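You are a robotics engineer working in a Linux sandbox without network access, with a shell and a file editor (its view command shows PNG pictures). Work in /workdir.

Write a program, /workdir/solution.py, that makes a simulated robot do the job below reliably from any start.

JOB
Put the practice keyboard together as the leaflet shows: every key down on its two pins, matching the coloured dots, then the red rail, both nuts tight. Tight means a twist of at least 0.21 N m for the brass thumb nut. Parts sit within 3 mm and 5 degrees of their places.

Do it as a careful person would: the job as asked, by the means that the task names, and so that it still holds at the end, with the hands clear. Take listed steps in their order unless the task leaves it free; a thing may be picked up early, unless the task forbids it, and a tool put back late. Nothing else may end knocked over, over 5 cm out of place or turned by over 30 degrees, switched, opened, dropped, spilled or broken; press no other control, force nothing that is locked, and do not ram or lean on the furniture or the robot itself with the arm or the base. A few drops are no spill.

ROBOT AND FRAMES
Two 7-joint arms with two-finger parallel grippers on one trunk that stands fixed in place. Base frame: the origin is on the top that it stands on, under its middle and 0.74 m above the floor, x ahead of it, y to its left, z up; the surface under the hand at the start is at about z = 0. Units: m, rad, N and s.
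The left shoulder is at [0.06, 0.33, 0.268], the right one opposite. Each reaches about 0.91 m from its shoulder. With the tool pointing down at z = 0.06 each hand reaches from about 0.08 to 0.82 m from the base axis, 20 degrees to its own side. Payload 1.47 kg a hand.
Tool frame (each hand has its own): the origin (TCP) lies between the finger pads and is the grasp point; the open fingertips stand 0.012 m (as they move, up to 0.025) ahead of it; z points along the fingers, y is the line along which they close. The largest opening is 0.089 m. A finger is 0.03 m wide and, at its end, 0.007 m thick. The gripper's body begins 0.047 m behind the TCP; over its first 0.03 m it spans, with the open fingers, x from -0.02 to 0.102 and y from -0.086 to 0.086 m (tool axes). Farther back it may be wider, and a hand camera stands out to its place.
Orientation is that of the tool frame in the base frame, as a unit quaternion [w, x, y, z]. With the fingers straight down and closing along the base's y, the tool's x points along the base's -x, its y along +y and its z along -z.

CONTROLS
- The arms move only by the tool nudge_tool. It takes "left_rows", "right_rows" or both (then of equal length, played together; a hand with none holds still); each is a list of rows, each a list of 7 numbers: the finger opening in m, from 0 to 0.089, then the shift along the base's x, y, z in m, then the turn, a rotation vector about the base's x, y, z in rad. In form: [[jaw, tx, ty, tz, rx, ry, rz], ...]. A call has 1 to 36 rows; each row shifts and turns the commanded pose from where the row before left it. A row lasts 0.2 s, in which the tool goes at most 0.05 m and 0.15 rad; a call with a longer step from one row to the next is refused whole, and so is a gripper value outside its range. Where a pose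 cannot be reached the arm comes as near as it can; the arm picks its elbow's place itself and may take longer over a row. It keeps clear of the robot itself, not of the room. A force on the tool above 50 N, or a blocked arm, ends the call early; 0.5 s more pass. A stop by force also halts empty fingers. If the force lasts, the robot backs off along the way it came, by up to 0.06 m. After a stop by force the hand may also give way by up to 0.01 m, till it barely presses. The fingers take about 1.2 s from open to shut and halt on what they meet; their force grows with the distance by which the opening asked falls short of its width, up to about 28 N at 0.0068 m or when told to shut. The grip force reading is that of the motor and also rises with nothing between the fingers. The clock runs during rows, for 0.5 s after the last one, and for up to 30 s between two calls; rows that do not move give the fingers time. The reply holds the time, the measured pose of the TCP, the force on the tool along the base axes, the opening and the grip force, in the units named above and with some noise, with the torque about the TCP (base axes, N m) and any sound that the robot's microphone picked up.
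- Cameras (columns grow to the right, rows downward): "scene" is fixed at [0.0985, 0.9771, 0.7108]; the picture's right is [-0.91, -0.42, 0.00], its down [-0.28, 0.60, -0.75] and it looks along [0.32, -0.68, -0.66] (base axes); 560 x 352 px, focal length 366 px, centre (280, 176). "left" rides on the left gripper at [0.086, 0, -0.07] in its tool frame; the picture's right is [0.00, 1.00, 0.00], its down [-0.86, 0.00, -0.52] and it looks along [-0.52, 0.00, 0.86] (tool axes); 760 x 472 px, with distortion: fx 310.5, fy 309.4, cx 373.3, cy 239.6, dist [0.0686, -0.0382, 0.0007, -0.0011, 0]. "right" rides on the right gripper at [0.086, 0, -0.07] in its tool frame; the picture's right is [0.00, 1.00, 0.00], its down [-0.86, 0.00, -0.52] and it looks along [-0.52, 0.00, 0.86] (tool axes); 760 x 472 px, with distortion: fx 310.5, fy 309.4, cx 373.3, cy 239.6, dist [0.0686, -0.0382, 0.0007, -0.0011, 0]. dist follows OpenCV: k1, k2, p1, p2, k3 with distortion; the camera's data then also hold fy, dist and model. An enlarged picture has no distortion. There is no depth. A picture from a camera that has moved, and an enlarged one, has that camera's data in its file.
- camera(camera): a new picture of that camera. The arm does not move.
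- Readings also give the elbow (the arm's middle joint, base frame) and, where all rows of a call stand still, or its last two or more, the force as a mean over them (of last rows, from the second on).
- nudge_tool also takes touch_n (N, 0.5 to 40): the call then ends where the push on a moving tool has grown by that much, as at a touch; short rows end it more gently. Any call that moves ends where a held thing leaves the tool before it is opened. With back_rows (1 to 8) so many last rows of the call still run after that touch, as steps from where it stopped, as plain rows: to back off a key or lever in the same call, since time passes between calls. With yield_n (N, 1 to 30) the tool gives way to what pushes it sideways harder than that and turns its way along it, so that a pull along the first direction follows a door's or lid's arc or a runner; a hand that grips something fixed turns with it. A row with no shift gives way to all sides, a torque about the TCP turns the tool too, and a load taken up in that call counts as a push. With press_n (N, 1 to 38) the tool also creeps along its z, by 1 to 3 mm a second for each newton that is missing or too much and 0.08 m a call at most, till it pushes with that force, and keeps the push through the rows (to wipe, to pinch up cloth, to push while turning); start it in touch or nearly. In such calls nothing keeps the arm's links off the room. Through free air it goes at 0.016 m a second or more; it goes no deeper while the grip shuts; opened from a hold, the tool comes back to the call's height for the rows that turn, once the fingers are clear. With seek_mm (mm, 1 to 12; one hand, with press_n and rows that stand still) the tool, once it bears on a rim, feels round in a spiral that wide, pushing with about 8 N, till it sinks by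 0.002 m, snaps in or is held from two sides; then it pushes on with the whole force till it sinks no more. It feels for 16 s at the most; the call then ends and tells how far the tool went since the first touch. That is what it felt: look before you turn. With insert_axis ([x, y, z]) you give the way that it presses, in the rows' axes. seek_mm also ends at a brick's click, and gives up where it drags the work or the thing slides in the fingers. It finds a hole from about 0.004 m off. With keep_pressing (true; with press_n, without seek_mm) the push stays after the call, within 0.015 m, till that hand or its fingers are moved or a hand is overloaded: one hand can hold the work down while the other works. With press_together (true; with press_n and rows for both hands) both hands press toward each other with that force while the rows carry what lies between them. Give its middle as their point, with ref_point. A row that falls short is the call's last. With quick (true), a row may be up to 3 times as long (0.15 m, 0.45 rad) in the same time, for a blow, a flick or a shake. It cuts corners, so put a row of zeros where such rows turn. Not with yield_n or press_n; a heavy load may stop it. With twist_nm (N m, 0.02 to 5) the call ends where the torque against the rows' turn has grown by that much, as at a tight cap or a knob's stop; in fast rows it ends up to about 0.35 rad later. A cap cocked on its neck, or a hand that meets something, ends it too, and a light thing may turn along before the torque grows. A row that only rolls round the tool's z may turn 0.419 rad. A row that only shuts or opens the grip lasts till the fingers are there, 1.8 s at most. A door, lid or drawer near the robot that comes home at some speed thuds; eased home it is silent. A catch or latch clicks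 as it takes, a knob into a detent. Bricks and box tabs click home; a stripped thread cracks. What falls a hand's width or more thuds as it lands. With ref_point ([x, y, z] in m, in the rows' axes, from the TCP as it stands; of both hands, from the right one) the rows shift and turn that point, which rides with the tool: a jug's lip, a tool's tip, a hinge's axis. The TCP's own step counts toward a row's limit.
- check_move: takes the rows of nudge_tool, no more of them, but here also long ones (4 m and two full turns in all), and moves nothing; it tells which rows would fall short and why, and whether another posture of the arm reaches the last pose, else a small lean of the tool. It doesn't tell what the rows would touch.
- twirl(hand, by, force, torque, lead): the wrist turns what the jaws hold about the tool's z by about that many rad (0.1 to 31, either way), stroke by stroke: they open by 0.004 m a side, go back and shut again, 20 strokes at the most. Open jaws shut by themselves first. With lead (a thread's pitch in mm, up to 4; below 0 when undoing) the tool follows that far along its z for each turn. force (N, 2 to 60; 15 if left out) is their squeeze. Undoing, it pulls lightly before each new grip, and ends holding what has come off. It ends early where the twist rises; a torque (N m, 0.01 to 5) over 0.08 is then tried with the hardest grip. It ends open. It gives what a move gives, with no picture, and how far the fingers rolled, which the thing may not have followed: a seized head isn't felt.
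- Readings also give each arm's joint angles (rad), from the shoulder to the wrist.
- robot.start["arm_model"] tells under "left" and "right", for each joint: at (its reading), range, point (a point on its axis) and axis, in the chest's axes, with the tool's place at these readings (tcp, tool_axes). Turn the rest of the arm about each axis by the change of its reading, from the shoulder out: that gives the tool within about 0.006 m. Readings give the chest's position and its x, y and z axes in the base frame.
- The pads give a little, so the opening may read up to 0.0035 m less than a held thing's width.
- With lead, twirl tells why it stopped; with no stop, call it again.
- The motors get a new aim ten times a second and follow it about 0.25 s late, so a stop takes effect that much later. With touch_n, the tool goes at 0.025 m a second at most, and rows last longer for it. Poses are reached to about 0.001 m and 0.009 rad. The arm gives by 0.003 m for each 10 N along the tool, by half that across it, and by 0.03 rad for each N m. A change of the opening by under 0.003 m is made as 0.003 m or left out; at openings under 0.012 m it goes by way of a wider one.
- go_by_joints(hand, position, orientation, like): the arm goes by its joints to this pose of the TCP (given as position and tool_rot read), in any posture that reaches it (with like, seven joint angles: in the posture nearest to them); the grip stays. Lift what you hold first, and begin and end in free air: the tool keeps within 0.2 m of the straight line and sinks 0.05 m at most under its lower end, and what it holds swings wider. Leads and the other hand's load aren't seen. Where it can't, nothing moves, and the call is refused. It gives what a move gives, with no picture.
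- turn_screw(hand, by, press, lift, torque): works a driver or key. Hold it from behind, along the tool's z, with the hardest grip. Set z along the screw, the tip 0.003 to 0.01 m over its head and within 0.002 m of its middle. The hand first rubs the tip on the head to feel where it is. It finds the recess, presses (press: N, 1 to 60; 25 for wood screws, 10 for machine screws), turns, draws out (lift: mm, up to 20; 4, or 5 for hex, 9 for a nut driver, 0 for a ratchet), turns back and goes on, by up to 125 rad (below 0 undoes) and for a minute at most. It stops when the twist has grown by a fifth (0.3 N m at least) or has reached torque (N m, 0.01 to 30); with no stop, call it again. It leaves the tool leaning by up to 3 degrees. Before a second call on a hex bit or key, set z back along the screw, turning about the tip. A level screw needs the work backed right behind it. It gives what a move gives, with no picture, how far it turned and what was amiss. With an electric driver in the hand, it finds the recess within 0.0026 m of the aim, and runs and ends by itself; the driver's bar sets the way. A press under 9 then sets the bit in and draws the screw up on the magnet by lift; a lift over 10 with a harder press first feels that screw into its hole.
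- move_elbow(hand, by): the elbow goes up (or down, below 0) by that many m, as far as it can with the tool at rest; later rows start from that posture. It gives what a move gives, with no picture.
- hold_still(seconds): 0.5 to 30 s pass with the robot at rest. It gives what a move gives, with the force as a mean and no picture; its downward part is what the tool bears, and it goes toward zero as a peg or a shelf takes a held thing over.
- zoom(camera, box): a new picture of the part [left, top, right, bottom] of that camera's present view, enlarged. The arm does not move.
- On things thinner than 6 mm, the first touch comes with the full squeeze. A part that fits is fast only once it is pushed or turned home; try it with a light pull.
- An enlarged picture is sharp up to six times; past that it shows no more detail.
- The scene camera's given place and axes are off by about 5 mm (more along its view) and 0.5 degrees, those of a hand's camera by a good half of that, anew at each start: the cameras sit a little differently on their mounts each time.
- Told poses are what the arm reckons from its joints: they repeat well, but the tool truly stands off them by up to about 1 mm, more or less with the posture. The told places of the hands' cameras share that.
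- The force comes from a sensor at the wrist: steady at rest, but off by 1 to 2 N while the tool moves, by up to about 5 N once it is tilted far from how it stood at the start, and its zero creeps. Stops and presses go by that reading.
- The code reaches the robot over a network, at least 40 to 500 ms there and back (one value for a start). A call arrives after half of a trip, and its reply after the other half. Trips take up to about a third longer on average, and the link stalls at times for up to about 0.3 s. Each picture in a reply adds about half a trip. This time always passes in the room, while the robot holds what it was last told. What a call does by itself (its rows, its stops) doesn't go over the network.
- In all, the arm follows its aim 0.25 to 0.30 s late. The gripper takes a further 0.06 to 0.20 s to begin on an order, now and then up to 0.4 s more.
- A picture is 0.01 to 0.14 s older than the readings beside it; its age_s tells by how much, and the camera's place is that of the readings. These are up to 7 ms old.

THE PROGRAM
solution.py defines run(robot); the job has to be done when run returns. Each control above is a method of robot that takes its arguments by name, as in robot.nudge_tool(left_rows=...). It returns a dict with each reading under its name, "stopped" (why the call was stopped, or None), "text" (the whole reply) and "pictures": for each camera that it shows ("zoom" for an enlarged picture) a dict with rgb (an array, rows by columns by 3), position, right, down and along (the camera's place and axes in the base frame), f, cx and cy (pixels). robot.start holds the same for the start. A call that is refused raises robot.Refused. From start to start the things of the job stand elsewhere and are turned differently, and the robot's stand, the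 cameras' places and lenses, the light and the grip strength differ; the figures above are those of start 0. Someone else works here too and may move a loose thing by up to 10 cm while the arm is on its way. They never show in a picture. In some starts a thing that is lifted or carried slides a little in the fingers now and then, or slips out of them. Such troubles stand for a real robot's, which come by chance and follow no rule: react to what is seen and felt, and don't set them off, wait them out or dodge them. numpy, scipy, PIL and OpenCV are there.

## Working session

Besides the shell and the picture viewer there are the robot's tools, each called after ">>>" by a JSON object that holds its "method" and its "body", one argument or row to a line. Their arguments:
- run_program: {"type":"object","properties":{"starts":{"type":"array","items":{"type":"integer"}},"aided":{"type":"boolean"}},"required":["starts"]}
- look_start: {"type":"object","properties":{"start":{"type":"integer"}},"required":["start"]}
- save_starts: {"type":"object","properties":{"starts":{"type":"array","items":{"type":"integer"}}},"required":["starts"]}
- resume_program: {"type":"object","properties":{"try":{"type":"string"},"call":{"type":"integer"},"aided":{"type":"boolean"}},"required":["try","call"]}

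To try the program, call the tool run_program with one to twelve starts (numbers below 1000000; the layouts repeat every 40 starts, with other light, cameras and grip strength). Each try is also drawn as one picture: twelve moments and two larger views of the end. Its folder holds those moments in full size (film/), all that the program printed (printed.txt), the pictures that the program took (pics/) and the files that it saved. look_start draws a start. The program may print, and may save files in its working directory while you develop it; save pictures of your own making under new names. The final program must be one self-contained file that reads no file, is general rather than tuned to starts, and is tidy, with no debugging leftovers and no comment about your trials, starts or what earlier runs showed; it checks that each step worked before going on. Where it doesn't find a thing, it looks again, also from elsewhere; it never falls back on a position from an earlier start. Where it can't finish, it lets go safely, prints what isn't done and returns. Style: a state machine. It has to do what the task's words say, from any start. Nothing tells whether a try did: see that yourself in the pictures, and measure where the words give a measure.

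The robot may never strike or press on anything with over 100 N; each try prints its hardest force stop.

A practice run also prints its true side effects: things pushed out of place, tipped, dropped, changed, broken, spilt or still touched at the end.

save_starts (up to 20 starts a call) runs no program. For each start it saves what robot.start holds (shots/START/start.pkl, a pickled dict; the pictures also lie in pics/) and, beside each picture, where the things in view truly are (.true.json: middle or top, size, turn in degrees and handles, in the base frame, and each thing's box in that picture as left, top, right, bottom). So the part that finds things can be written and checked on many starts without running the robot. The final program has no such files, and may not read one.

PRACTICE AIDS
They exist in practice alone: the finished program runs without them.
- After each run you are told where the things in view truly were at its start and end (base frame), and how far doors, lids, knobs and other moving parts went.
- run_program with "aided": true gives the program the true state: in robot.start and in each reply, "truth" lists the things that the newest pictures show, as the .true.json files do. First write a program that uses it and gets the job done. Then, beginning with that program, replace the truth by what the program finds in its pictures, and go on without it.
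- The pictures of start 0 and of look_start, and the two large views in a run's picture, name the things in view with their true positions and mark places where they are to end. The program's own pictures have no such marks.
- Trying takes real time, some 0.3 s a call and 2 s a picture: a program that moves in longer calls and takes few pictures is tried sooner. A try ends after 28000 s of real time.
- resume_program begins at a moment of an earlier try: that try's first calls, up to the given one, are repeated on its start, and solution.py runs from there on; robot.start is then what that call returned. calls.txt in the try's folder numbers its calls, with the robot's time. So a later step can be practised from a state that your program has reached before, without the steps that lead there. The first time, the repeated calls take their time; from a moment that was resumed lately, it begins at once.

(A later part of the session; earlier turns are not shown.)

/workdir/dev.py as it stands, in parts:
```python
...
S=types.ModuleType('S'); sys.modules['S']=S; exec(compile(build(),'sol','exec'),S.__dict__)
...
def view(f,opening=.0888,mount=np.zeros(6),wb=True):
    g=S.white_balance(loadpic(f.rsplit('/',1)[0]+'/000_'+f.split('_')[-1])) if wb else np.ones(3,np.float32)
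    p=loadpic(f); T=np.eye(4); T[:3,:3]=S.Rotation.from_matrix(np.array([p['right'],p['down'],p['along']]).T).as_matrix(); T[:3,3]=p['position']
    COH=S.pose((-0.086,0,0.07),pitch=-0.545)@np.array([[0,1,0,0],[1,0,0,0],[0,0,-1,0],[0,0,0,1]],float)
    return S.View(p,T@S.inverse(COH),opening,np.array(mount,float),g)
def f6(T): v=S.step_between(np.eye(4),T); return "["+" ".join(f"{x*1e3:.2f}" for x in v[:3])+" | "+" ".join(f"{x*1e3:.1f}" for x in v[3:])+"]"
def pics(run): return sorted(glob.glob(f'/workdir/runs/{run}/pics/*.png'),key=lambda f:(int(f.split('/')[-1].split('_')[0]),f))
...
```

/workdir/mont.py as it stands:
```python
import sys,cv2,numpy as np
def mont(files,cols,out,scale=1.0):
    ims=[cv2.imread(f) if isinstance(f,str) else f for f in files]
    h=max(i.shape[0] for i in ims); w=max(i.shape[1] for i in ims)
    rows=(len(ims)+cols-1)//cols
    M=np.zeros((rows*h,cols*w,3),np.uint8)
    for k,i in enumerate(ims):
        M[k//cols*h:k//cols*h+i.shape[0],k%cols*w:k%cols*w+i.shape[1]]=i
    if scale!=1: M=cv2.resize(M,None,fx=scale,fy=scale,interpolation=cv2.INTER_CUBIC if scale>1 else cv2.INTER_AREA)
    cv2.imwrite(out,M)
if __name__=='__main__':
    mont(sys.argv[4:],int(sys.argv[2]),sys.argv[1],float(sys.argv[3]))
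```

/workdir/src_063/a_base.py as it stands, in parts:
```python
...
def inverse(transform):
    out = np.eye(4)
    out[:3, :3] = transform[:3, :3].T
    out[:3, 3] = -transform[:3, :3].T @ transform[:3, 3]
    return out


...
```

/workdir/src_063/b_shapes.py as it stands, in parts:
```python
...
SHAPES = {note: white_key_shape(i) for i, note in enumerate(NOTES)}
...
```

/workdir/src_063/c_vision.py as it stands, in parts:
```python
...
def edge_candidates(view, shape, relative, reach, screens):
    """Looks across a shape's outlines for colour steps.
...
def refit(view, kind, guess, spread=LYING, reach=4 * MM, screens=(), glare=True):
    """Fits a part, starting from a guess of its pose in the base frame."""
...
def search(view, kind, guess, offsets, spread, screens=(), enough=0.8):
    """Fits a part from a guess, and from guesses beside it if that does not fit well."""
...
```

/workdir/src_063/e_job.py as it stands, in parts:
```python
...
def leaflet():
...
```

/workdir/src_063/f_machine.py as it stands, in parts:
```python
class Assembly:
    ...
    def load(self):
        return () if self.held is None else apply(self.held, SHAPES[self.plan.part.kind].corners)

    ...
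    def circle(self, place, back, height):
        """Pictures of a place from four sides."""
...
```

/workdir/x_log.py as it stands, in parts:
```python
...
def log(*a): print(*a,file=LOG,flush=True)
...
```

```bash
cd /workdir && grep -n "mount\|^calib" runs/064_start162/log.txt | cut -c1-200; grep -h "^carry" -A4 runs/064_start162/log.txt | grep "^carry\|fit frame\|dots" | sed 's/elbow.*//' | paste - - - | cut -c1-250 | sed 's/  */ /g'; python3 - <<'E'
import dev,cv2
from mont import mont
P=dev.pics('064_start162')
print([P[i] for i in (131,134,159)])
mont([cv2.imread(P[i]) for i in (131,134,159,132)],2,'v/a.png',1.2)
E
grep -n "def see_frame" -A32 src/f_machine.py
```

```text
3:calibrate call 10 t 9.8 white key C left elbow z 0.5641 [ 0.8 -0.3  0.1  1.9  0.1  1.8 -2.8]
11:    mount [ 0.56 -0.22 -3.03 -3.54  3.99  2.21] [489.3 -12.9 -0.3 | -4 -1 3091] 0.8298755186721992 7
20:    mount [ 1.41  0.86 -5.28 -3.66  3.54  5.72] [489.6 -13.4 -0.3 | -1 2 3084] 0.8516048353480616 7
513:      ! 633 nudge_tool stopped in row 19 (right hand): the torque grew by the amount asked [] [ 0.41 -0.12  0.1 ]
514:      ! 637 nudge_tool stopped in row 3 (right hand): the torque grew by the amount asked [] [ 0.41 -0.12  0.1 ]
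545:      ! 731 nudge_tool stopped in row 4 (right hand): the torque grew by the amount asked [] [0.41 0.08 0.1 ]
546:      ! 739 nudge_tool stopped in row 3 (right hand): the torque grew by the amount asked [] [0.41 0.08 0.1 ]
547:      ! 743 nudge_tool stopped in row 3 (right hand): the torque grew by the amount asked [] [0.41 0.08 0.1 ]
carry call 80 t 133.4 white key C right 	 p33 search dots [-1.1 -0.1 0.6 | -0 0 -2] sh 1.00 e 1.00 n 103 col 0.00	 p33 fit frame [0.3 0.1 0.2 | -0 0 1] sh 0.91 e 0.97 n 285 col 0.00
carry call 103 t 176.0 white key D left 	 p39 search dots [0.8 0.3 -0.1 | 0 -0 11] sh 0.97 e 1.00 n 103 col 0.01	 p39 fit frame [0.1 -0.2 -0.1 | 0 0 -1] sh 0.92 e 0.97 n 270 col 0.01
carry call 129 t 223.8 white key E right 	 p45 search dots [-1.2 0.7 -0.0 | -0 -0 -6] sh 0.92 e 0.89 n 103 col 0.01	 p45 fit frame [0.2 -0.2 -0.0 | -0 0 -1] sh 0.87 e 0.88 n 246 col 0.01
carry call 148 t 262.4 white key F right 	 p51 search dots [-0.8 0.3 -0.1 | 0 -0 -0] sh 0.91 e 0.90 n 106 col 0.01	 p51 fit frame [0.1 -0.1 -0.0 | 0 0 -0] sh 0.85 e 0.87 n 222 col 0.01
carry call 184 t 327.5 white key G left 	 p60 search dots [-0.0 -1.4 0.1 | 0 0 8] sh 0.94 e 0.93 n 94 col 0.00	 p60 fit frame [0.1 -0.1 0.0 | 0 0 -1] sh 0.86 e 0.88 n 195 col 0.00
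carry call 210 t 374.0 white key A right 	 p66 search dots [-0.7 0.9 0.2 | -0 0 -8] sh 0.83 e 0.85 n 94 col 0.00	 p66 fit frame [0.2 0.0 0.2 | -0 0 1] sh 0.71 e 0.68 n 177 col 0.00
carry call 235 t 417.8 white key B left 	 p72 search dots [0.9 -1.0 0.0 | 0 0 9] sh 0.97 e 0.96 n 88 col 0.01	 p72 fit frame [0.0 0.0 0.0 | 0 0 0] sh 0.81 e 0.84 n 149 col 0.01
carry call 254 t 455.8 white key top C left 	 p78 search dots [0.2 0.2 0.0 | 0 0 1] sh 0.92 e 0.94 n 72 col 0.00	 p78 fit frame [-0.0 0.1 -0.0 | 0 0 1] sh 0.71 e 0.64 n 105 col 0.00
carry call 280 t 505.2 black key 1 right 	 p84 search dots [0.0 1.1 -0.1 | -0 -0 -7] sh 0.84 e 0.80 n 86 col 0.00	 p84 fit frame [0.0 -0.4 -0.0 | 0 -0 -3] sh 0.67 e 0.66 n 121 col 0.00
carry call 288 t 517.8 black key 1 right 	 p87 search dots [-0.3 0.2 0.0 | -0 -0 2] sh 0.86 e 1.00 n 86 col 0.00	 p87 fit frame [0.0 -0.1 0.0 | 0 -0 -1] sh 0.69 e 0.75 n 114 col 0.00
carry call 308 t 560.3 black key 2 right 	 p93 search dots [-0.4 0.0 0.2 | -0 0 -1] sh 0.86 e 0.80 n 85 col 0.01	 p93 fit frame [0.2 -0.1 0.2 | 0 0 -1] sh 0.67 e 0.57 n 124 col 0.01
carry call 316 t 572.5 black key 2 right 	 p96 search dots [-0.5 0.4 0.1 | -0 0 3] sh 0.86 e 0.85 n 92 col 0.02	 p96 fit frame [-0.0 -0.0 -0.0 | -0 0 -0] sh 0.69 e 0.64 n 124 col 0.02
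carry call 343 t 624.9 black key 3 left 	 p102 search dots [0.5 -0.8 0.0 | 0 0 8] sh 0.95 e 0.94 n 78 col 0.00	 p102 fit frame [0.1 0.1 0.1 | 0 0 0] sh 0.82 e 0.77 n 99 col 0.00
carry call 365 t 665.3 black key 4 left 	 p108 search dots [-0.0 0.2 0.0 | 0 0 1] sh 0.91 e 0.95 n 86 col 0.02	 p108 fit frame [-0.0 -0.1 0.0 | 0 -0 -1] sh 0.89 e 0.92 n 94 col 0.02
carry call 373 t 677.1 black key 4 left 	 p111 search dots [0.0 -0.1 -0.1 | 0 -0 -0] sh 0.90 e 0.95 n 90 col 0.02	 p111 fit frame [0.0 -0.1 0.0 | 0 -0 -1] sh 0.84 e 0.90 n 109 col 0.02
carry call 405 t 725.2 black key 5 left 	 p119 search dots [0.0 0.1 0.3 | 0 0 1] sh 0.90 e 0.95 n 88 col 0.02	 p119 fit frame [0.1 0.0 0.2 | 0 0 0] sh 0.85 e 0.88 n 97 col 0.02
carry call 430 t 766.6 red rail right 	 p125 search dots [-1.3 -0.1 0.7 | -0 0 -9] sh 0.83 e 0.75 n 119 col 0.93	 p125 fit frame [0.2 -0.1 0.4 | -0 0 -1] sh 0.82 e 0.72 n 119 col 0.93
carry call 452 t 822.6 thumb nut 1 right 	 p131 search dots [-1.5 0.9 -0.5 | 0 -0 4] sh 0.78 e 0.64 n 112 col 0.66	 p131 fit frame [-0.1 0.1 -0.3 | 0 -0 1] sh 0.74 e 0.65 n 119 col 0.66
carry call 465 t 850.4 thumb nut 1 right 	 p134 search dots [1.8 2.7 -0.1 | -0 -0 -3] sh 0.99 e 0.94 n 67 col 0.47	 p134 fit frame [0.0 0.2 -0.0 | -0 0 1] sh 0.90 e 0.94 n 73 col 0.47
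carry call 549 t 1046.5 thumb nut 1 right 	 p159 search dots [-6.0 0.8 -0.2 | 0 -0 71] sh 0.77 e 0.53 n 120 col 0.94	 p159 fit frame [-0.0 0.3 -0.0 | -0 -0 2] sh 0.73 e 0.53 n 126 col 0.94
carry call 660 t 1327.4 thumb nut 2 right 	 p165 search dots [0.8 0.1 0.0 | -0 0 -2] sh 0.91 e 1.00 n 74 col 0.47	 p165 fit frame [0.0 -0.0 0.0 | 0 0 -0] sh 0.92 e 1.00 n 74 col 0.47
['/workdir/runs/064_start162/pics/505_right.png', '/workdir/runs/064_start162/pics/518_right.png', '/workdir/runs/064_start162/pics/606_right.png']
132:    def see_frame(self, view, screens=()):
133-        """Measures the frame again; tells whether it was seen at or near its last place."""
134-        screens = [*self.screens(), *screens]
135-        seen = search(view, "dots", self.frame, ROUND_ABOUT, STANDING, screens, 0.7)
136-        found = seen.share > 0.6 and seen.count > 60
137-        if found:
138-            self.frame = refit(view, "frame", seen.pose, STANDING, 1.5 * MM, screens).pose
139-        return found
140-
141-    def find_frame(self):
142-        """Looks for the frame from higher up, in case it has been moved."""
143-        place = apply(self.frame, (DOTS_X * MM, 0.12 * np.cos(2.0 * sum(self.visits.values())), 0))
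144-        self.arm.travel(self.arm.lookout(place, heading(self.arm.aim), 0.06, 0.45), self.load())
145-        for seen in detect(self.arm.look(), "dots", self.frame[:2, 3], 0.3)[:1]:
146-            if believable(seen):
147-                self.frame = flat(seen.pose)
148-
149-    def load(self):
150-        return () if self.held is None else apply(self.held, SHAPES[self.plan.part.kind].corners)
151-
152-    # ------------------------------------------------------------ planning
153-
154-    def ways(self, part, arm):
155-        """Grasps of a part, each with the seat that it serves, if any, and what speaks against it."""
156-        kind, seat = part.kind, self.step.seat
157-        places = () if part.astray else fitting_places(kind)
158-        for along in places:
159-            against = abs(along - places[0])
160-            if kind == "nut":
161-                for yaw in np.arange(16) * np.pi / 8:
162-                    turn = arm.side * np.pi / 2 - heading(self.frame) - yaw
163-                    yield side_grasp(kind, 0, 0, yaw), seat @ pose(yaw=turn), 0
164-            elif kind == "rail":
```

View /workdir/v/a.png

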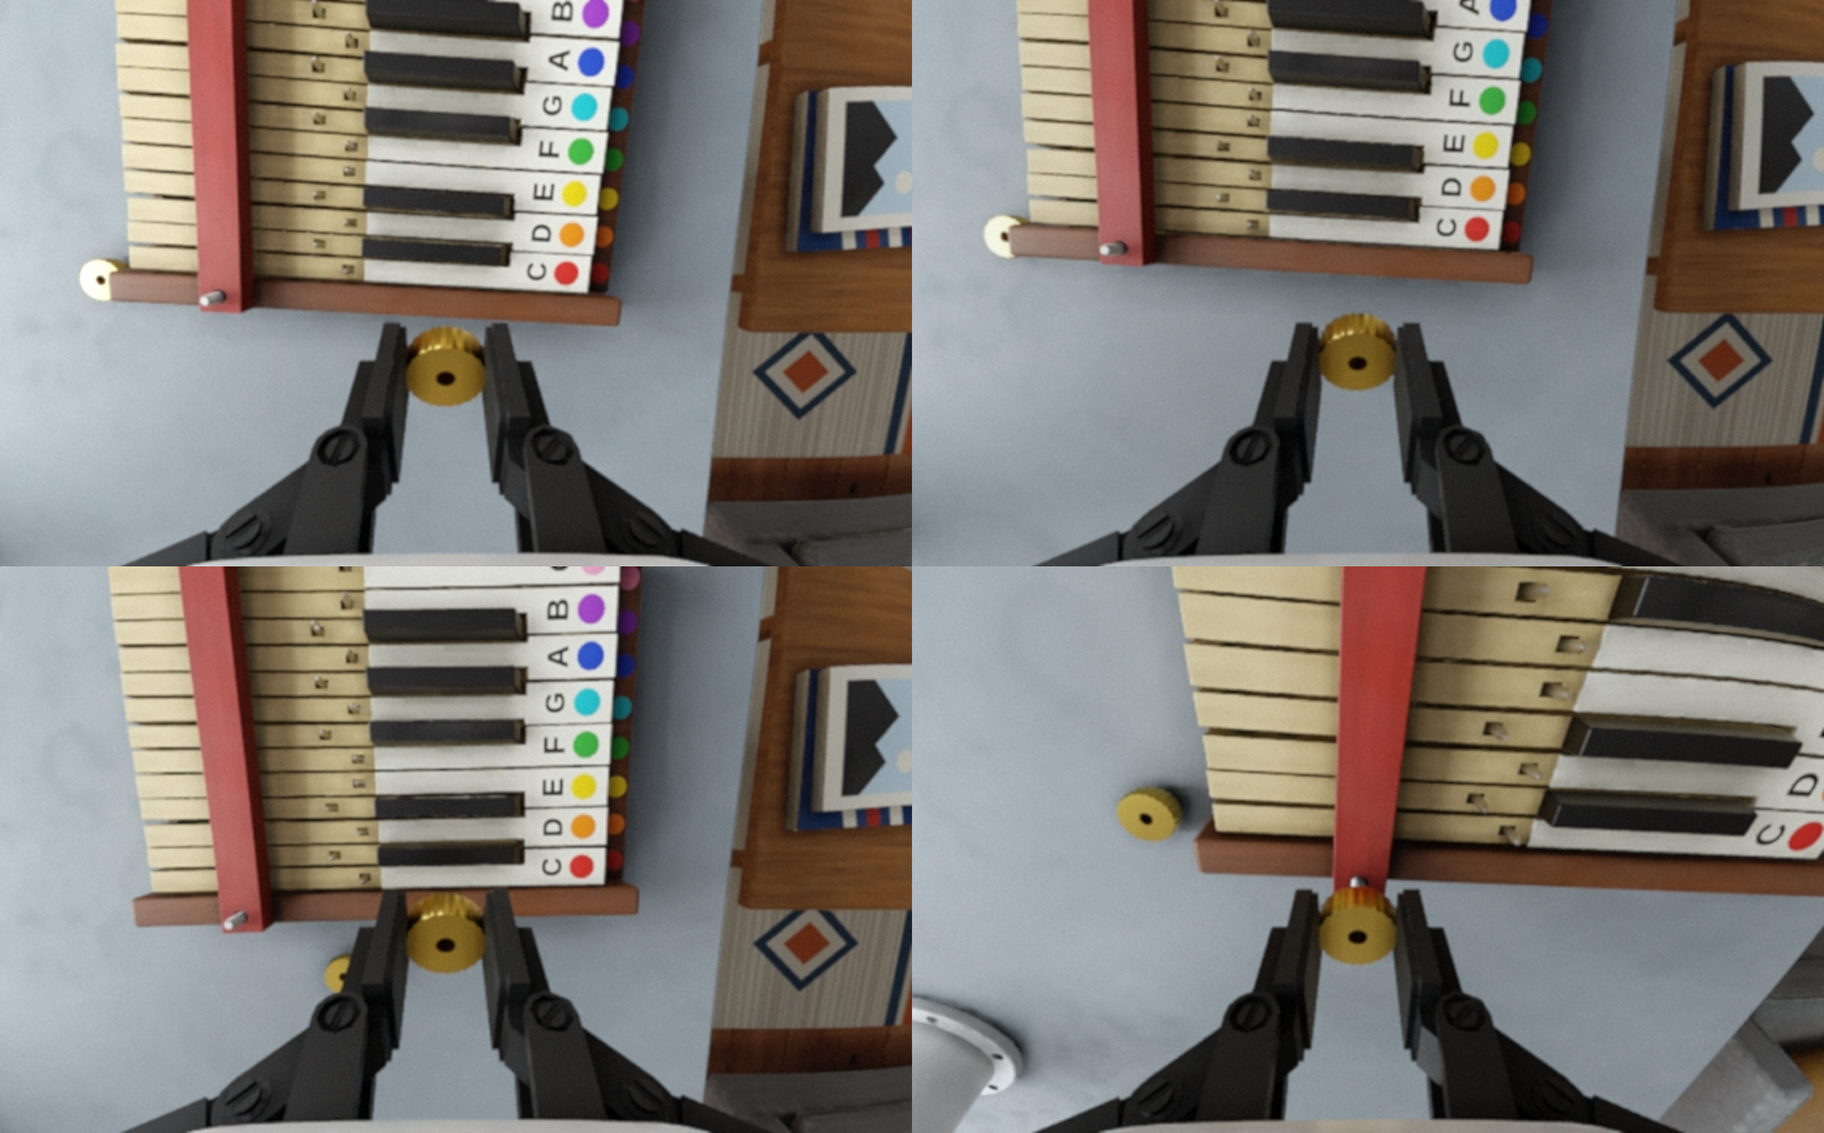

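```bash
cd /workdir && cat > t20.py <<'E'
import dev,cv2,pickle,zlib,numpy as np,sys
from dev import S
from mont import mont
run='064_start162'
P=dev.pics(run); print(len(P))
st=pickle.loads(zlib.decompress(open(f'runs/{run}/state443.z','rb').read()))
F=st['frame']; steps=S.leaflet()
ims=[]
for i in (128,131,134):
    v=dev.view(P[i],.027,st['mount']['right'])
    scr=[(S.SHAPES[s.kind],F@s.seat) for s in steps[:14]]
    seen=S.search(v,'dots',F,S.ROUND_ABOUT,S.STANDING,scr,.7)
    G=S.refit(v,'frame',seen.pose,S.STANDING,1.5e-3,scr)
    print(i,dev.f6(G.pose),G.share,G.count,dev.f6(S.inverse(F)@G.pose))
    im=cv2.resize(np.clip(v.rgb,0,255).astype(np.uint8)[...,::-1],None,fx=3,fy=3,interpolation=cv2.INTER_CUBIC)
    rim,at,*_=S.edge_candidates(v,S.SHAPES['frame'],S.inverse(v.camera)@G.pose,.001,scr)
    for u,w in at: cv2.circle(im,(int(((u+.5)*3-.5)*16),int(((w+.5)*3-.5)*16)),24,(255,0,255),-1,cv2.LINE_AA,4)
    ims.append(im[0:900,200:1750])
mont(ims[1:],1,'v/a.png',1)
E
python3 t20.py; grep -n "def frame_shape" -A40 src/b_shapes.py
```

```text
173
128 [489.65 -12.62 0.85 | -4.7 1.0 3083.7] 0.7962962962962963 108 [0.02 0.02 -0.03 | -0.0 -0.0 0.1]
131 [491.17 -13.64 0.15 | -4.0 1.2 3088.1] 0.7394957983193278 119 [-1.56 0.95 -0.73 | 0.1 -0.5 4.6]
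134 [489.10 -16.28 0.36 | -4.3 1.1 3084.9] 0.8536585365853658 82 [0.35 3.71 -0.52 | 0.1 -0.3 1.4]
166:def frame_shape():
167-    shape = dots_shape()
168-    for x, ys in ((WHITE_FRONT_X, HEAD_Y), (BLACK_FRONT_X, BLACK_Y)):
169-        for y in ys:
170-            shape.disc(x, y, 19.3, 8.8, "green felt", 12)
171-    for x, ys in ((WHITE_PIN_X, WHITE_Y), (BLACK_PIN_X, BLACK_Y)):
172-        for y in ys:
173-            shape.disc(x, y, 29.5, 5.1, "red felt", 8)
174-    shape.box(-147, -132, -96, 96, 0, 35, "brown")
175-    shape.box(-132, 114, -96, 96, 0, 16, "brown")
176-    shape.box(7, 43, -96, 96, 16, 27, "any")
177-    shape.box(114, 136, -96, 96, 0, FELT_Z, "green felt")
178-    for y in (-STUD_Y, STUD_Y):
179-        shape.box(STUD_X - 3, STUD_X + 3, y - 3, y + 3, CHEEK_Z, STUD_TIP_Z, "any")
180-    for y0, y1 in ((96, 113), (-113, -96)):
181-        shape.box(-150, -60, y0, y1, 0, 46, "brown")
182-        shape.box(-60, 150, y0, y1, 0, CHEEK_Z, "brown")
183-    shape.paint(-146, -133, -96, 96, 34, 36, "any")
184-    return shape
185-
186-
187-def key_tail(shape, x0, x1, half):
188-    """The bare wooden tail with the balance slot, which is a key's origin."""
189-    shape.top(x0, x1 - 0.3, 0.15 - half, half - 0.15, 20, "wood", skip=(3,))
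190-    shape.top(-3.3, 3.3, -2.3, 2.3, 20, "any")
191-    shape.mark(grid(np.linspace(10, x1 - 5, 8), (-2.5, 2.5), 20), "wood")
192-    shape.mark(grid(x1 + 16, 0, 20), "wood", expected=False)
193-    shape.box(x0, x1, -half, half, 0, 20, "wood")
194-    for x in (x1 - 11, x1 - 25):
195-        shape.paint(x - 3, x + 3, -20, 20, 7, 13, "lead")
196-    shape.paint(-3, 3, -2.2, 2.2, -1, 21, "black")
197-
198-
199-def white_key_shape(index):
200-    shape = Shape()
201-    half, mid = WHITE_WIDTH[index] / 2, HEAD_Y[index] - WHITE_Y[index]
202-    low, high = mid - 11.15, mid + 11.15
203-    outline = [(-145, low), (-97, low), (-97, -half), (-10, -half), (-10, half), (-97, half), (-97, high), (-145, high)]
204-    shape.face([(x, y, 22) for x, y in outline], "white", 2 * half)
205-    shape.disc(-131, mid, 22, 7.3, COLOURS[index])
206-    shape.mark(ring(3, 22, 4, (-131, mid)), COLOURS[index])
```

View /workdir/v/a.png

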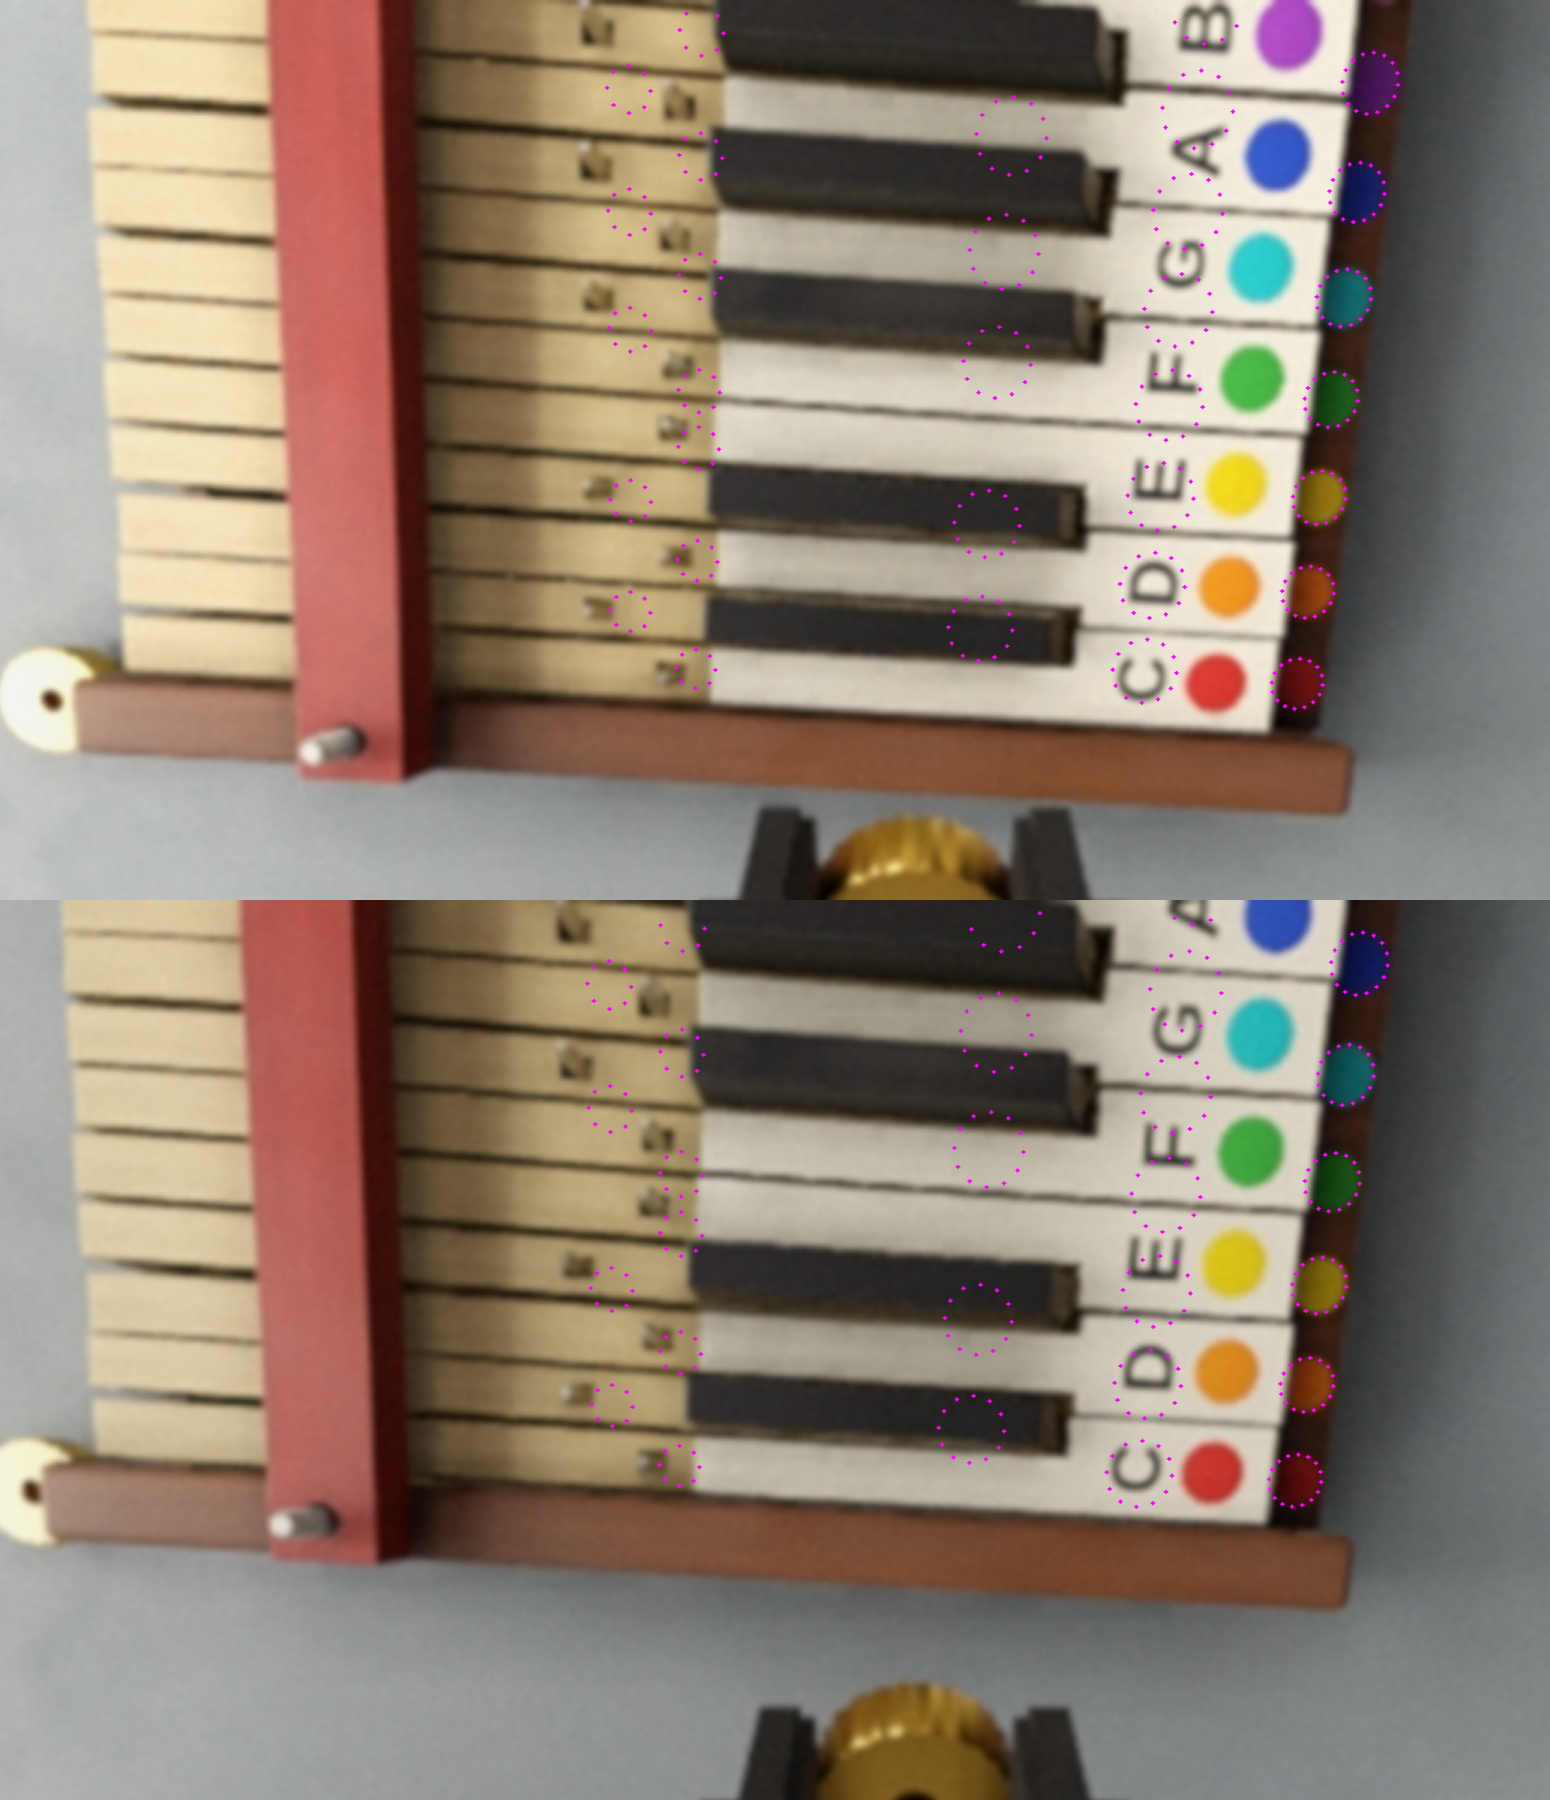

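```bash
cd /workdir && python3 - <<'E'
import glob,re
for f in sorted(glob.glob('runs/05[0-4]_*/log.txt')+glob.glob('runs/06[24]_*/log.txt')):
    L=open(f).read().split('\n'); out=[]
    for i,l in enumerate(L):
        if l.startswith('lower') and 'nut' in l:
            j=i+1;st=0
            while not L[j].startswith('    F') and L[j].startswith(' '): st+='stir' in L[j]; j+=1
            m=re.search(r'held \[(.*?) \|.*short (\S+) (\w+)',L[j])
            if not m: out.append('?'); continue
            p=next((x for x in L[j:j+40] if 'pushes' in x),'').split()[1:3] if m[3]=='SPIN' else ''
            h=list(map(float,m[1].split())); 
            out.append(f"xy{(h[0]**2+h[1]**2)**.5:.1f} z{h[2]} st{st} sh{m[2]} {m[3][:2]} p{','.join(p)}")
    print(f.split('/')[1][:3]+f.split('/')[1][9:],' | '.join(out))
E
grep -n "def see_held" -A22 src/f_machine.py; grep -n "^def refit" -A48 src/c_vision.py; grep -n "^def search" -A16 src/c_vision.py
```

```text
053135 
054132 xy0.9 z0.3 st0 sh0.1 TI p | xy0.6 z-1.3 st0 sh-0.3 TI p
054138 xy0.5 z-0.6 st0 sh-0.3 TI p | xy1.3 z0.1 st0 sh1.7 TI p
054142 xy0.4 z-0.2 st0 sh0.5 TI p | xy0.6 z-0.3 st0 sh0.5 TI p
054143 xy0.7 z-0.6 st0 sh0.0 TI p | xy0.4 z-0.0 st0 sh0.3 TI p
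054144 xy0.9 z-0.5 st0 sh0.5 TI p | xy1.6 z-0.4 st0 sh0.2 TI p
054145 xy0.6 z0.1 st0 sh0.5 TI p | xy0.9 z0.3 st0 sh1.1 TI p
054147 xy0.4 z-1.0 st0 sh0.7 TI p | xy1.5 z0.1 st0 sh1.6 TI p
054148 xy1.0 z-0.0 st0 sh0.3 TI p | xy1.1 z-0.3 st2 sh0.4 TI p
054150 xy0.7 z-0.8 st0 sh0.3 TI p | xy0.7 z0.3 st0 sh0.5 TI p
054151 xy1.4 z-0.5 st0 sh0.6 TI p | xy0.4 z0.2 st0 sh1.5 TI p
054152 xy1.6 z-1.1 st0 sh0.6 TI p | xy1.8 z0.5 st0 sh0.7 TI p
054153 xy1.6 z0.3 st0 sh0.8 TI p | xy0.9 z0.2 st0 sh0.9 TI p
062122 xy1.1 z-0.2 st0 sh1.0 SP p0,1 | xy1.5 z-0.2 st0 sh0.9 SP p4,3
062125 xy0.5 z-0.4 st0 sh0.7 SP p4,3 | xy1.2 z-0.2 st0 sh1.6 SP p4,9
062126 xy1.0 z-0.7 st0 sh1.5 SP p1,4 | xy0.6 z-0.2 st0 sh1.9 SP p3,3
062131 xy0.2 z-0.2 st0 sh0.6 SP p3,2 | xy1.2 z-0.3 st0 sh1.8 SP p2,6
062149 xy0.9 z-0.2 st0 sh-0.1 SP p3,0 | xy0.8 z0.2 st0 sh0.3 SP p0,2
062154 xy0.6 z0.3 st2 sh-0.7 SP p13,4 | xy0.9 z0.3 st0 sh0.6 SP p4,5
062155 xy1.9 z-0.9 st0 sh1.0 SP p4,5 | xy1.9 z-1.1 st0 sh0.9 SP p4,4
062157 xy1.5 z-0.4 st0 sh0.3 SP p3,3 | xy1.1 z0.3 st0 sh1.6 SP p1,0
062158 xy0.9 z-0.3 st0 sh0.4 SP p5,4 | xy0.2 z-0.3 st0 sh1.5 SP p3,3
06246 xy1.8 z-1.0 st1 sh0.3 SP p4,2 | xy1.0 z0.1 st0 sh1.2 SP p3,1
064162 xy1.7 z-3.6 st5 sh4.3 CA p | xy1.9 z-5.4 st5 sh4.3 RE p | xy1.6 z-1.0 st5 sh2.8 SP p7,3 | xy0.9 z0.2 st0 sh1.9 SP p6,4
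064170 xy0.5 z-0.2 st0 sh-0.2 SP p5,3 | xy1.0 z-0.4 st0 sh0.0 SP p4,4
064171 xy1.2 z-0.1 st0 sh1.6 SP p4,4 | xy1.3 z0.3 st2 sh2.2 SP p4,4
064172 xy0.9 z-0.4 st0 sh0.8 SP p2,3 | xy1.1 z-0.1 st0 sh1.5 SP p4,1
064173 xy0.9 z-0.7 st0 sh1.6 SP p5,3 | xy0.7 z-0.6 st0 sh1.5 SP p2,1
064174 xy1.4 z-0.1 st0 sh0.8 SP p6,3 | xy0.9 z0.4 st0 sh1.4 SP p5,4
064175 xy0.8 z-0.0 st0 sh-0.3 SP p5,5 | xy0.9 z-0.2 st0 sh0.4 SP p3,4
064176 xy1.9 z-0.0 st0 sh1.0 SP p6,4 | xy0.4 z-0.3 st0 sh1.5 SP p4,2
064177 xy0.9 z0.6 st1 sh0.6 SP p1,2 | xy0.4 z-0.2 st0 sh1.0 SP p0,1
064178 xy0.8 z0.6 st0 sh0.5 SP p1,1 | xy0.9 z0.3 st3 sh0.6 SP p3,3
121:    def see_held(self, view):
122-        """Measures the part in the fingers; tells whether it was seen there."""
123-        kind, pads = self.plan.part.kind, backed(self.plan.grasp.hand, -0.02)
124-        slides = [pads @ pose((x * MM, 0, z * MM), 0, pitch) @ inverse(pads)
125-                  for x, z, pitch in grid((-14, -7, 0, 7, 14), (-4, 0), (-0.15, 0, 0.15))]
126-        seen = search(view, kind, view.hand @ self.held, slides, RAIL_IN_HAND if kind == "rail" else IN_HAND)
127-        found = seen.share > 0.5 and seen.ends > 0.4
128-        if found:
129-            self.held = inverse(view.hand) @ seen.pose
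130-        return found
131-
132-    def see_frame(self, view, screens=()):
133-        """Measures the frame again; tells whether it was seen at or near its last place."""
134-        screens = [*self.screens(), *screens]
135-        seen = search(view, "dots", self.frame, ROUND_ABOUT, STANDING, screens, 0.7)
136-        found = seen.share > 0.6 and seen.count > 60
137-        if found:
138-            self.frame = refit(view, "frame", seen.pose, STANDING, 1.5 * MM, screens).pose
139-        return found
140-
141-    def find_frame(self):
142-        """Looks for the frame from higher up, in case it has been moved."""
143-        place = apply(self.frame, (DOTS_X * MM, 0.12 * np.cos(2.0 * sum(self.visits.values())), 0))
278:def refit(view, kind, guess, spread=LYING, reach=4 * MM, screens=(), glare=True):
279-    """Fits a part, starting from a guess of its pose in the base frame."""
280-    shape, start = SHAPES[kind], inverse(view.camera) @ guess
281-    values, met, crosswise = align([view], shape, lambda six: [start @ twist(six)], spread, reach, screens)
282-    fitted = guess @ twist(values)
283-    colour = colour_match(view, shape, fitted[None], 0.3, glare)[0]
284-    return Sighting(kind, fitted, met.mean(), met[crosswise].sum() / max(crosswise.sum(), 1), len(met), colour)
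285-
286-
287-def fit_flat(view, kind, guess):
288-    """Fits a part that lies on the table, from a rough guess."""
289-    seen = refit(view, kind, guess, reach=7 * MM, glare=False)
290-    return refit(view, kind, flat(seen.pose), reach=3 * MM, glare=False)
291-
292-
293-def search(view, kind, guess, offsets, spread, screens=(), enough=0.8):
294-    """Fits a part from a guess, and from guesses beside it if that does not fit well."""
295-    best = refit(view, kind, guess, spread, screens=screens)
296-    if min(best.share, best.ends + 0.2) < enough:
297-        tries = [refit(view, kind, guess @ offset, spread, screens=screens) for offset in offsets]
298-        other = max(tries, key=lambda seen: (seen.share + seen.ends) * (seen.count > 0.6 * best.count))
299-        other = refit(view, kind, other.pose, spread, screens=screens)
300-        if other.share + other.ends > best.share + best.ends + 0.2 and other.share > min(enough, best.share + 0.2):
301-            return other
302-    return best
303-
304-
305-def rough_poses(view, kind, centre, radius, most):
306-    """The best few poses, by colour alone, of a part that lies within `radius` of `centre`."""
307-    shape = SHAPES[kind]
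308-    marks = [(points, material) for points, material, expected in shape.marks if expected]
309-    points, material = marks[0]
310-    anchor = points.mean(0)
311-    steps = np.arange(-radius, radius, 2.5 * MM)
312-    cells = np.stack(np.meshgrid(centre[0] + steps, centre[1] + steps, anchor[2]), -1)[:, :, 0]
313-    like, seen = view.material(material, cells)
314-    like = cv2.blur((like * seen).astype(np.float32), (3, 3))
315-    cells = cells[like > 0.62]
316-    yaws = np.arange(0, 2 * np.pi, 0.03) if kind != "nut" else np.zeros(1)
317-    turns = np.array([pose(yaw=yaw) @ pose(-anchor) for yaw in yaws])
318-    probes = [(p[k] - anchor, m) for p, m in marks[::-1] for k in (-1, 0, len(p) // 2)][:7]
319-
320-    def sift(batch):
321-        cell, turn = (index.ravel() for index in np.meshgrid(batch, np.arange(len(yaws))))
322-        misses = np.zeros(len(cell))
323-        for offset, name in probes:
324-            like, seen = view.material(name, cells[cell] + (turns[:, :3, :3] @ offset)[turn])
325-            misses += np.where(seen, 1 - like, 0.3)
326-            cell, turn, misses = cell[misses < 1.3], turn[misses < 1.3], misses[misses < 1.3]
293:def search(view, kind, guess, offsets, spread, screens=(), enough=0.8):
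294-    """Fits a part from a guess, and from guesses beside it if that does not fit well."""
295-    best = refit(view, kind, guess, spread, screens=screens)
296-    if min(best.share, best.ends + 0.2) < enough:
297-        tries = [refit(view, kind, guess @ offset, spread, screens=screens) for offset in offsets]
298-        other = max(tries, key=lambda seen: (seen.share + seen.ends) * (seen.count > 0.6 * best.count))
299-        other = refit(view, kind, other.pose, spread, screens=screens)
300-        if other.share + other.ends > best.share + best.ends + 0.2 and other.share > min(enough, best.share + 0.2):
301-            return other
302-    return best
303-
304-
305-def rough_poses(view, kind, centre, radius, most):
306-    """The best few poses, by colour alone, of a part that lies within `radius` of `centre`."""
307-    shape = SHAPES[kind]
308-    marks = [(points, material) for points, material, expected in shape.marks if expected]
309-    points, material = marks[0]
```

```bash
cd /workdir && cat > solution.py <<'E'
def run(robot):
    print([l for l in robot.start['text'].split('\n') if 'stop' in l or 'right_force' in l or 'right_position' in l])
E
```

```text
(no output)
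```

>>> {"method": "resume_program", "body": {
  "try": "063_start162",
  "call": 439,
  "aided": true
}}

```text
start 162: the program ran to its end; ended at 812 s after 0 calls; force stops 1, the hardest at 50 N; side effects: kb rail is still touched; picture: runs/065_start162/film.png
truly, at the start (base frame, m): key frame middle [0.488, -0.014, 0.042], turned 87.0 degrees; white c key middle [0.346, -0.305, 0.011], turned -90.0 degrees; white d key middle [0.366, 0.228, 0.011], turned -88.0 degrees; white e key middle [0.37, -0.171, 0.011], turned -89.0 degrees; white f key middle [0.55, -0.397, 0.011], turned 84.0 degrees; white g key middle [0.386, 0.14, 0.011], turned -87.0 degrees; white a key middle [0.372, -0.245, 0.011], turned -90.0 degrees; white b key middle [0.197, 0.443, 0.011], turned -96.0 degrees; white top c key middle [0.39, 0.315, 0.011], turned -90.0 degrees; black key middle [0.416, 0.187, 0.017], turned -90.0 degrees; black key middle [0.283, 0.272, 0.017], turned 91.0 degrees; black key middle [0.355, 0.366, 0.017], turned -99.0 degrees; black key middle [0.415, -0.207, 0.017], turned -90.0 degrees; black key middle [0.415, -0.341, 0.017], turned -90.0 degrees; key stop rail middle [0.116, 0.059, 0.007], turned 73.0 degrees; brass thumb nut middle [0.295, -0.112, 0.008], turned -121.0 degrees
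truly, at the end (base frame, m): key frame middle [0.488, -0.013, 0.042], turned 87.0 degrees; white c key middle [0.478, -0.095, 0.042], turned 87.0 degrees; white d key middle [0.48, -0.072, 0.042], turned 87.0 degrees; white e key middle [0.481, -0.048, 0.042], turned 87.0 degrees; white f key middle [0.482, -0.025, 0.042], turned 87.0 degrees; white g key middle [0.483, -0.001, 0.042], turned 87.0 degrees; white a key middle [0.484, 0.022, 0.042], turned 87.0 degrees; white b key middle [0.486, 0.046, 0.042], turned 87.0 degrees; white top c key middle [0.487, 0.069, 0.042], turned 87.0 degrees; black key middle [0.456, -0.015, 0.048], turned 87.0 degrees; black key middle [0.46, 0.038, 0.048], turned 87.0 degrees; black key middle [0.458, 0.012, 0.048], turned 87.0 degrees; black key middle [0.453, -0.085, 0.048], turned 87.0 degrees; black key middle [0.455, -0.057, 0.048], turned 87.0 degrees; key stop rail middle [0.383, -0.19, 0.007], turned 177.0 degrees; brass thumb nut middle [0.295, -0.112, 0.008], turned -121.0 degrees
['right_position: [0.3357, -0.1876, 0.0307]', 'right_force: [-0.3, 0.7, 0.9]', 'stops so far: 1, the hardest at 50 N', "stopped in row 28 (right hand): the force on the tool changed by as much as was asked; the commanded pose now lies on the row's line, as far along as the tool got"]
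```

>>> {"method": "resume_program", "body": {
  "try": "063_start162",
  "call": 438,
  "aided": true
}}

```text
start 162: the program ran to its end; ended at 805 s after 0 calls; force stops 1, the hardest at 50 N; side effects: kb rail is still touched; picture: runs/066_start162/film.png
truly, at the start (base frame, m): key frame middle [0.488, -0.014, 0.042], turned 87.0 degrees; white c key middle [0.346, -0.305, 0.011], turned -90.0 degrees; white d key middle [0.366, 0.228, 0.011], turned -88.0 degrees; white e key middle [0.37, -0.171, 0.011], turned -89.0 degrees; white f key middle [0.55, -0.397, 0.011], turned 84.0 degrees; white g key middle [0.386, 0.14, 0.011], turned -87.0 degrees; white a key middle [0.372, -0.245, 0.011], turned -90.0 degrees; white b key middle [0.197, 0.443, 0.011], turned -96.0 degrees; white top c key middle [0.39, 0.315, 0.011], turned -90.0 degrees; black key middle [0.416, 0.187, 0.017], turned -90.0 degrees; black key middle [0.283, 0.272, 0.017], turned 91.0 degrees; black key middle [0.355, 0.366, 0.017], turned -99.0 degrees; black key middle [0.415, -0.207, 0.017], turned -90.0 degrees; black key middle [0.415, -0.341, 0.017], turned -90.0 degrees; key stop rail middle [0.116, 0.059, 0.007], turned 73.0 degrees; brass thumb nut middle [0.295, -0.112, 0.008], turned -121.0 degrees
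truly, at the end (base frame, m): key frame middle [0.488, -0.013, 0.042], turned 87.0 degrees; white c key middle [0.478, -0.095, 0.042], turned 87.0 degrees; white d key middle [0.48, -0.072, 0.042], turned 87.0 degrees; white e key middle [0.481, -0.048, 0.042], turned 87.0 degrees; white f key middle [0.482, -0.025, 0.042], turned 87.0 degrees; white g key middle [0.483, -0.001, 0.042], turned 87.0 degrees; white a key middle [0.484, 0.022, 0.042], turned 87.0 degrees; white b key middle [0.486, 0.046, 0.042], turned 87.0 degrees; white top c key middle [0.487, 0.069, 0.042], turned 87.0 degrees; black key middle [0.456, -0.015, 0.048], turned 87.0 degrees; black key middle [0.46, 0.038, 0.048], turned 87.0 degrees; black key middle [0.458, 0.012, 0.048], turned 87.0 degrees; black key middle [0.453, -0.085, 0.048], turned 87.0 degrees; black key middle [0.455, -0.057, 0.048], turned 87.0 degrees; key stop rail middle [0.381, -0.19, 0.122], turned 177.0 degrees; brass thumb nut middle [0.295, -0.112, 0.008], turned -121.0 degrees
[]
```

```bash
cd /workdir; python3 - <<'E'
import glob,json
d='/workdir/runs/063_start162'
fs=sorted(glob.glob(d+'/pics/*.json'),key=lambda f:(int(f.split('/')[-1].split('_')[0]),f))[3:]
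L=[l.split() for l in open(d+'/calls.txt') if l[0].isdigit()]
k=0;t0=0;out=[]
for l in L:
    t=float(l[1]); s=f"{l[3][0]}{t-t0:.1f}"; t0=t
    if l[3]=='camera':
        s=f"\n[{l[0]}:{fs[k].split('/')[-1][:-5]} "+','.join(f'{100*x:.0f}' for x in json.load(open(fs[k]))['position'])+']'; k+=1
    out.append(s)
txt=' '.join(out).split('\n')
print(' '.join(txt[28:60])); print('...'); print(' '.join(txt[72:112]))
E
```

```text
[67:081_left 36,53,46] n3.9 g1.7 n3.0 g1.1 n2.8  [73:089_right 30,-27,26] n2.4 n4.8  [76:093_right 31,-30,16] n3.5 n1.5 n1.4 n5.5  [81:099_right 53,-7,27] n1.8  [83:102_right 52,-10,17] n2.5  [85:104_right 52,-10,15] n1.7 n1.2 n1.6  [89:108_right 53,-9,27] n1.8  [91:111_right 53,-10,17] n8.2 n2.9  [94:115_right 53,-10,15] n1.3 n1.4 n0.9 n2.4  [99:121_right 54,1,27] n2.9 n1.4 n4.8 g1.0 n3.0  [105:128_left 31,23,26] n2.0 n4.8  [108:132_left 33,23,16] n3.5 n1.5 n1.8 n5.2  [113:138_left 53,-5,27] n1.7  [115:140_left 52,-7,17] n2.5  [117:142_left 52,-7,14] n1.3 n1.4 n1.0 n1.7  [122:147_left 54,4,27] n3.6 n1.3 n4.4 g1.6 n3.2  [128:154_right 32,-18,26] n2.7 n1.4 g1.4 n1.8 n4.8  [134:161_right 36,-17,16] n3.5 n1.4 n1.4 n5.4  [139:167_right 53,-3,27] n1.6  [141:169_right 49,-4,18] n2.5  [143:172_right 49,-4,14] n1.5 n1.4 n1.0 n1.4  [148:177_right 54,7,27] n7.2  [150:179_right 39,-29,26] n5.1 n4.7  [153:183_right 59,-40,16] n3.5 n1.6 n1.4 n4.0  [158:189_right 53,-2,27] n1.7  [160:191_right 52,-3,18] n3.3  [162:193_right 52,-3,15] n1.5 n1.4 n1.0 n2.1  [167:198_right 54,8,27] n4.3 n1.4 n5.6 g1.0 n3.5  [173:205_left 33,14,26] n2.9 n1.6 g1.6 n2.0 n4.8  [179:212_left 37,14,16] n3.5 n1.4 n1.4 n5.2  [184:218_left 53,-1,27] n1.7  [186:220_left 50,-0,17] n2.5 
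...
[239:277_left 53,5,14] n1.3 n1.4 n1.0 n1.7  [244:283_left 53,-6,27] n7.2  [246:285_left 34,29,26] n2.3 n4.8  [249:288_left 35,32,16] n2.4 n1.0 n1.4 n1.2 n2.3  [255:295_left 35,29,26] n2.4 n4.7  [258:298_left 35,30,16] n3.5 n1.8 n1.4 n5.2  [263:303_left 53,4,27] n1.9  [265:305_left 53,7,17] n2.3  [267:307_left 53,7,15] n1.5 n1.2 n1.6  [271:312_left 53,1,27] n1.9  [273:314_left 53,7,17] n7.9 n3.0  [276:317_left 53,7,15] n1.7 n1.4 n1.0 n2.2  [281:322_left 53,-4,27] n4.8 n1.4 n5.0 g1.6 n3.2  [287:329_right 36,-21,26] n2.2 n1.4 g1.4 n1.8 n4.8  [293:335_right 35,-21,16] n3.4 n1.4 n1.4 n5.4  [298:341_right 53,-6,27] n1.8  [300:343_right 52,-9,17] n2.5  [302:345_right 52,-9,14] n1.3 n1.4 n1.0 n1.8  [307:350_right 54,2,27] n8.6  [309:352_right 36,-31,26] n2.2 n4.8  [312:356_right 35,-34,16] n3.5 n1.4 n1.4 n5.4  [317:361_right 53,-4,27] n1.8  [319:363_right 52,-6,17] n2.5  [321:365_right 52,-6,14] n1.3 n1.4 n1.0 n2.4  [326:370_right 54,5,27] n3.9 n1.5 n5.2 g1.0 n3.2  [332:377_left 35,19,26] n2.4 n1.4 g1.5 n1.8 n4.8  [338:383_left 35,19,16] n3.5 n1.4 n1.4 n5.2  [343:388_left 53,-2,27] n1.9  [345:390_left 53,-2,17] n2.5  [347:393_left 53,-2,14] n1.2 n1.4 n1.0 n1.6  [352:398_left 54,9,27] n7.8  [354:400_left 30,34,26] n2.8 n1.6 g1.5 n1.8 n4.8  [360:406_left 29,38,16] n3.5 n1.4 n1.4 n5.4  [365:412_left 53,0,27] n1.8  [367:414_left 53,1,17] n2.5  [369:416_left 53,1,14] n1.5 n1.4 n1.0 n1.6  [374:421_left 53,-10,27] c0.7 n3.8  [377:424_left 40,27,26] c0.4 n1.2 n4.8  [381:428_left 35,27,16] n3.5 n1.6 n1.5 n2.4  [386:433_left 53,2,27] n2.0 
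```

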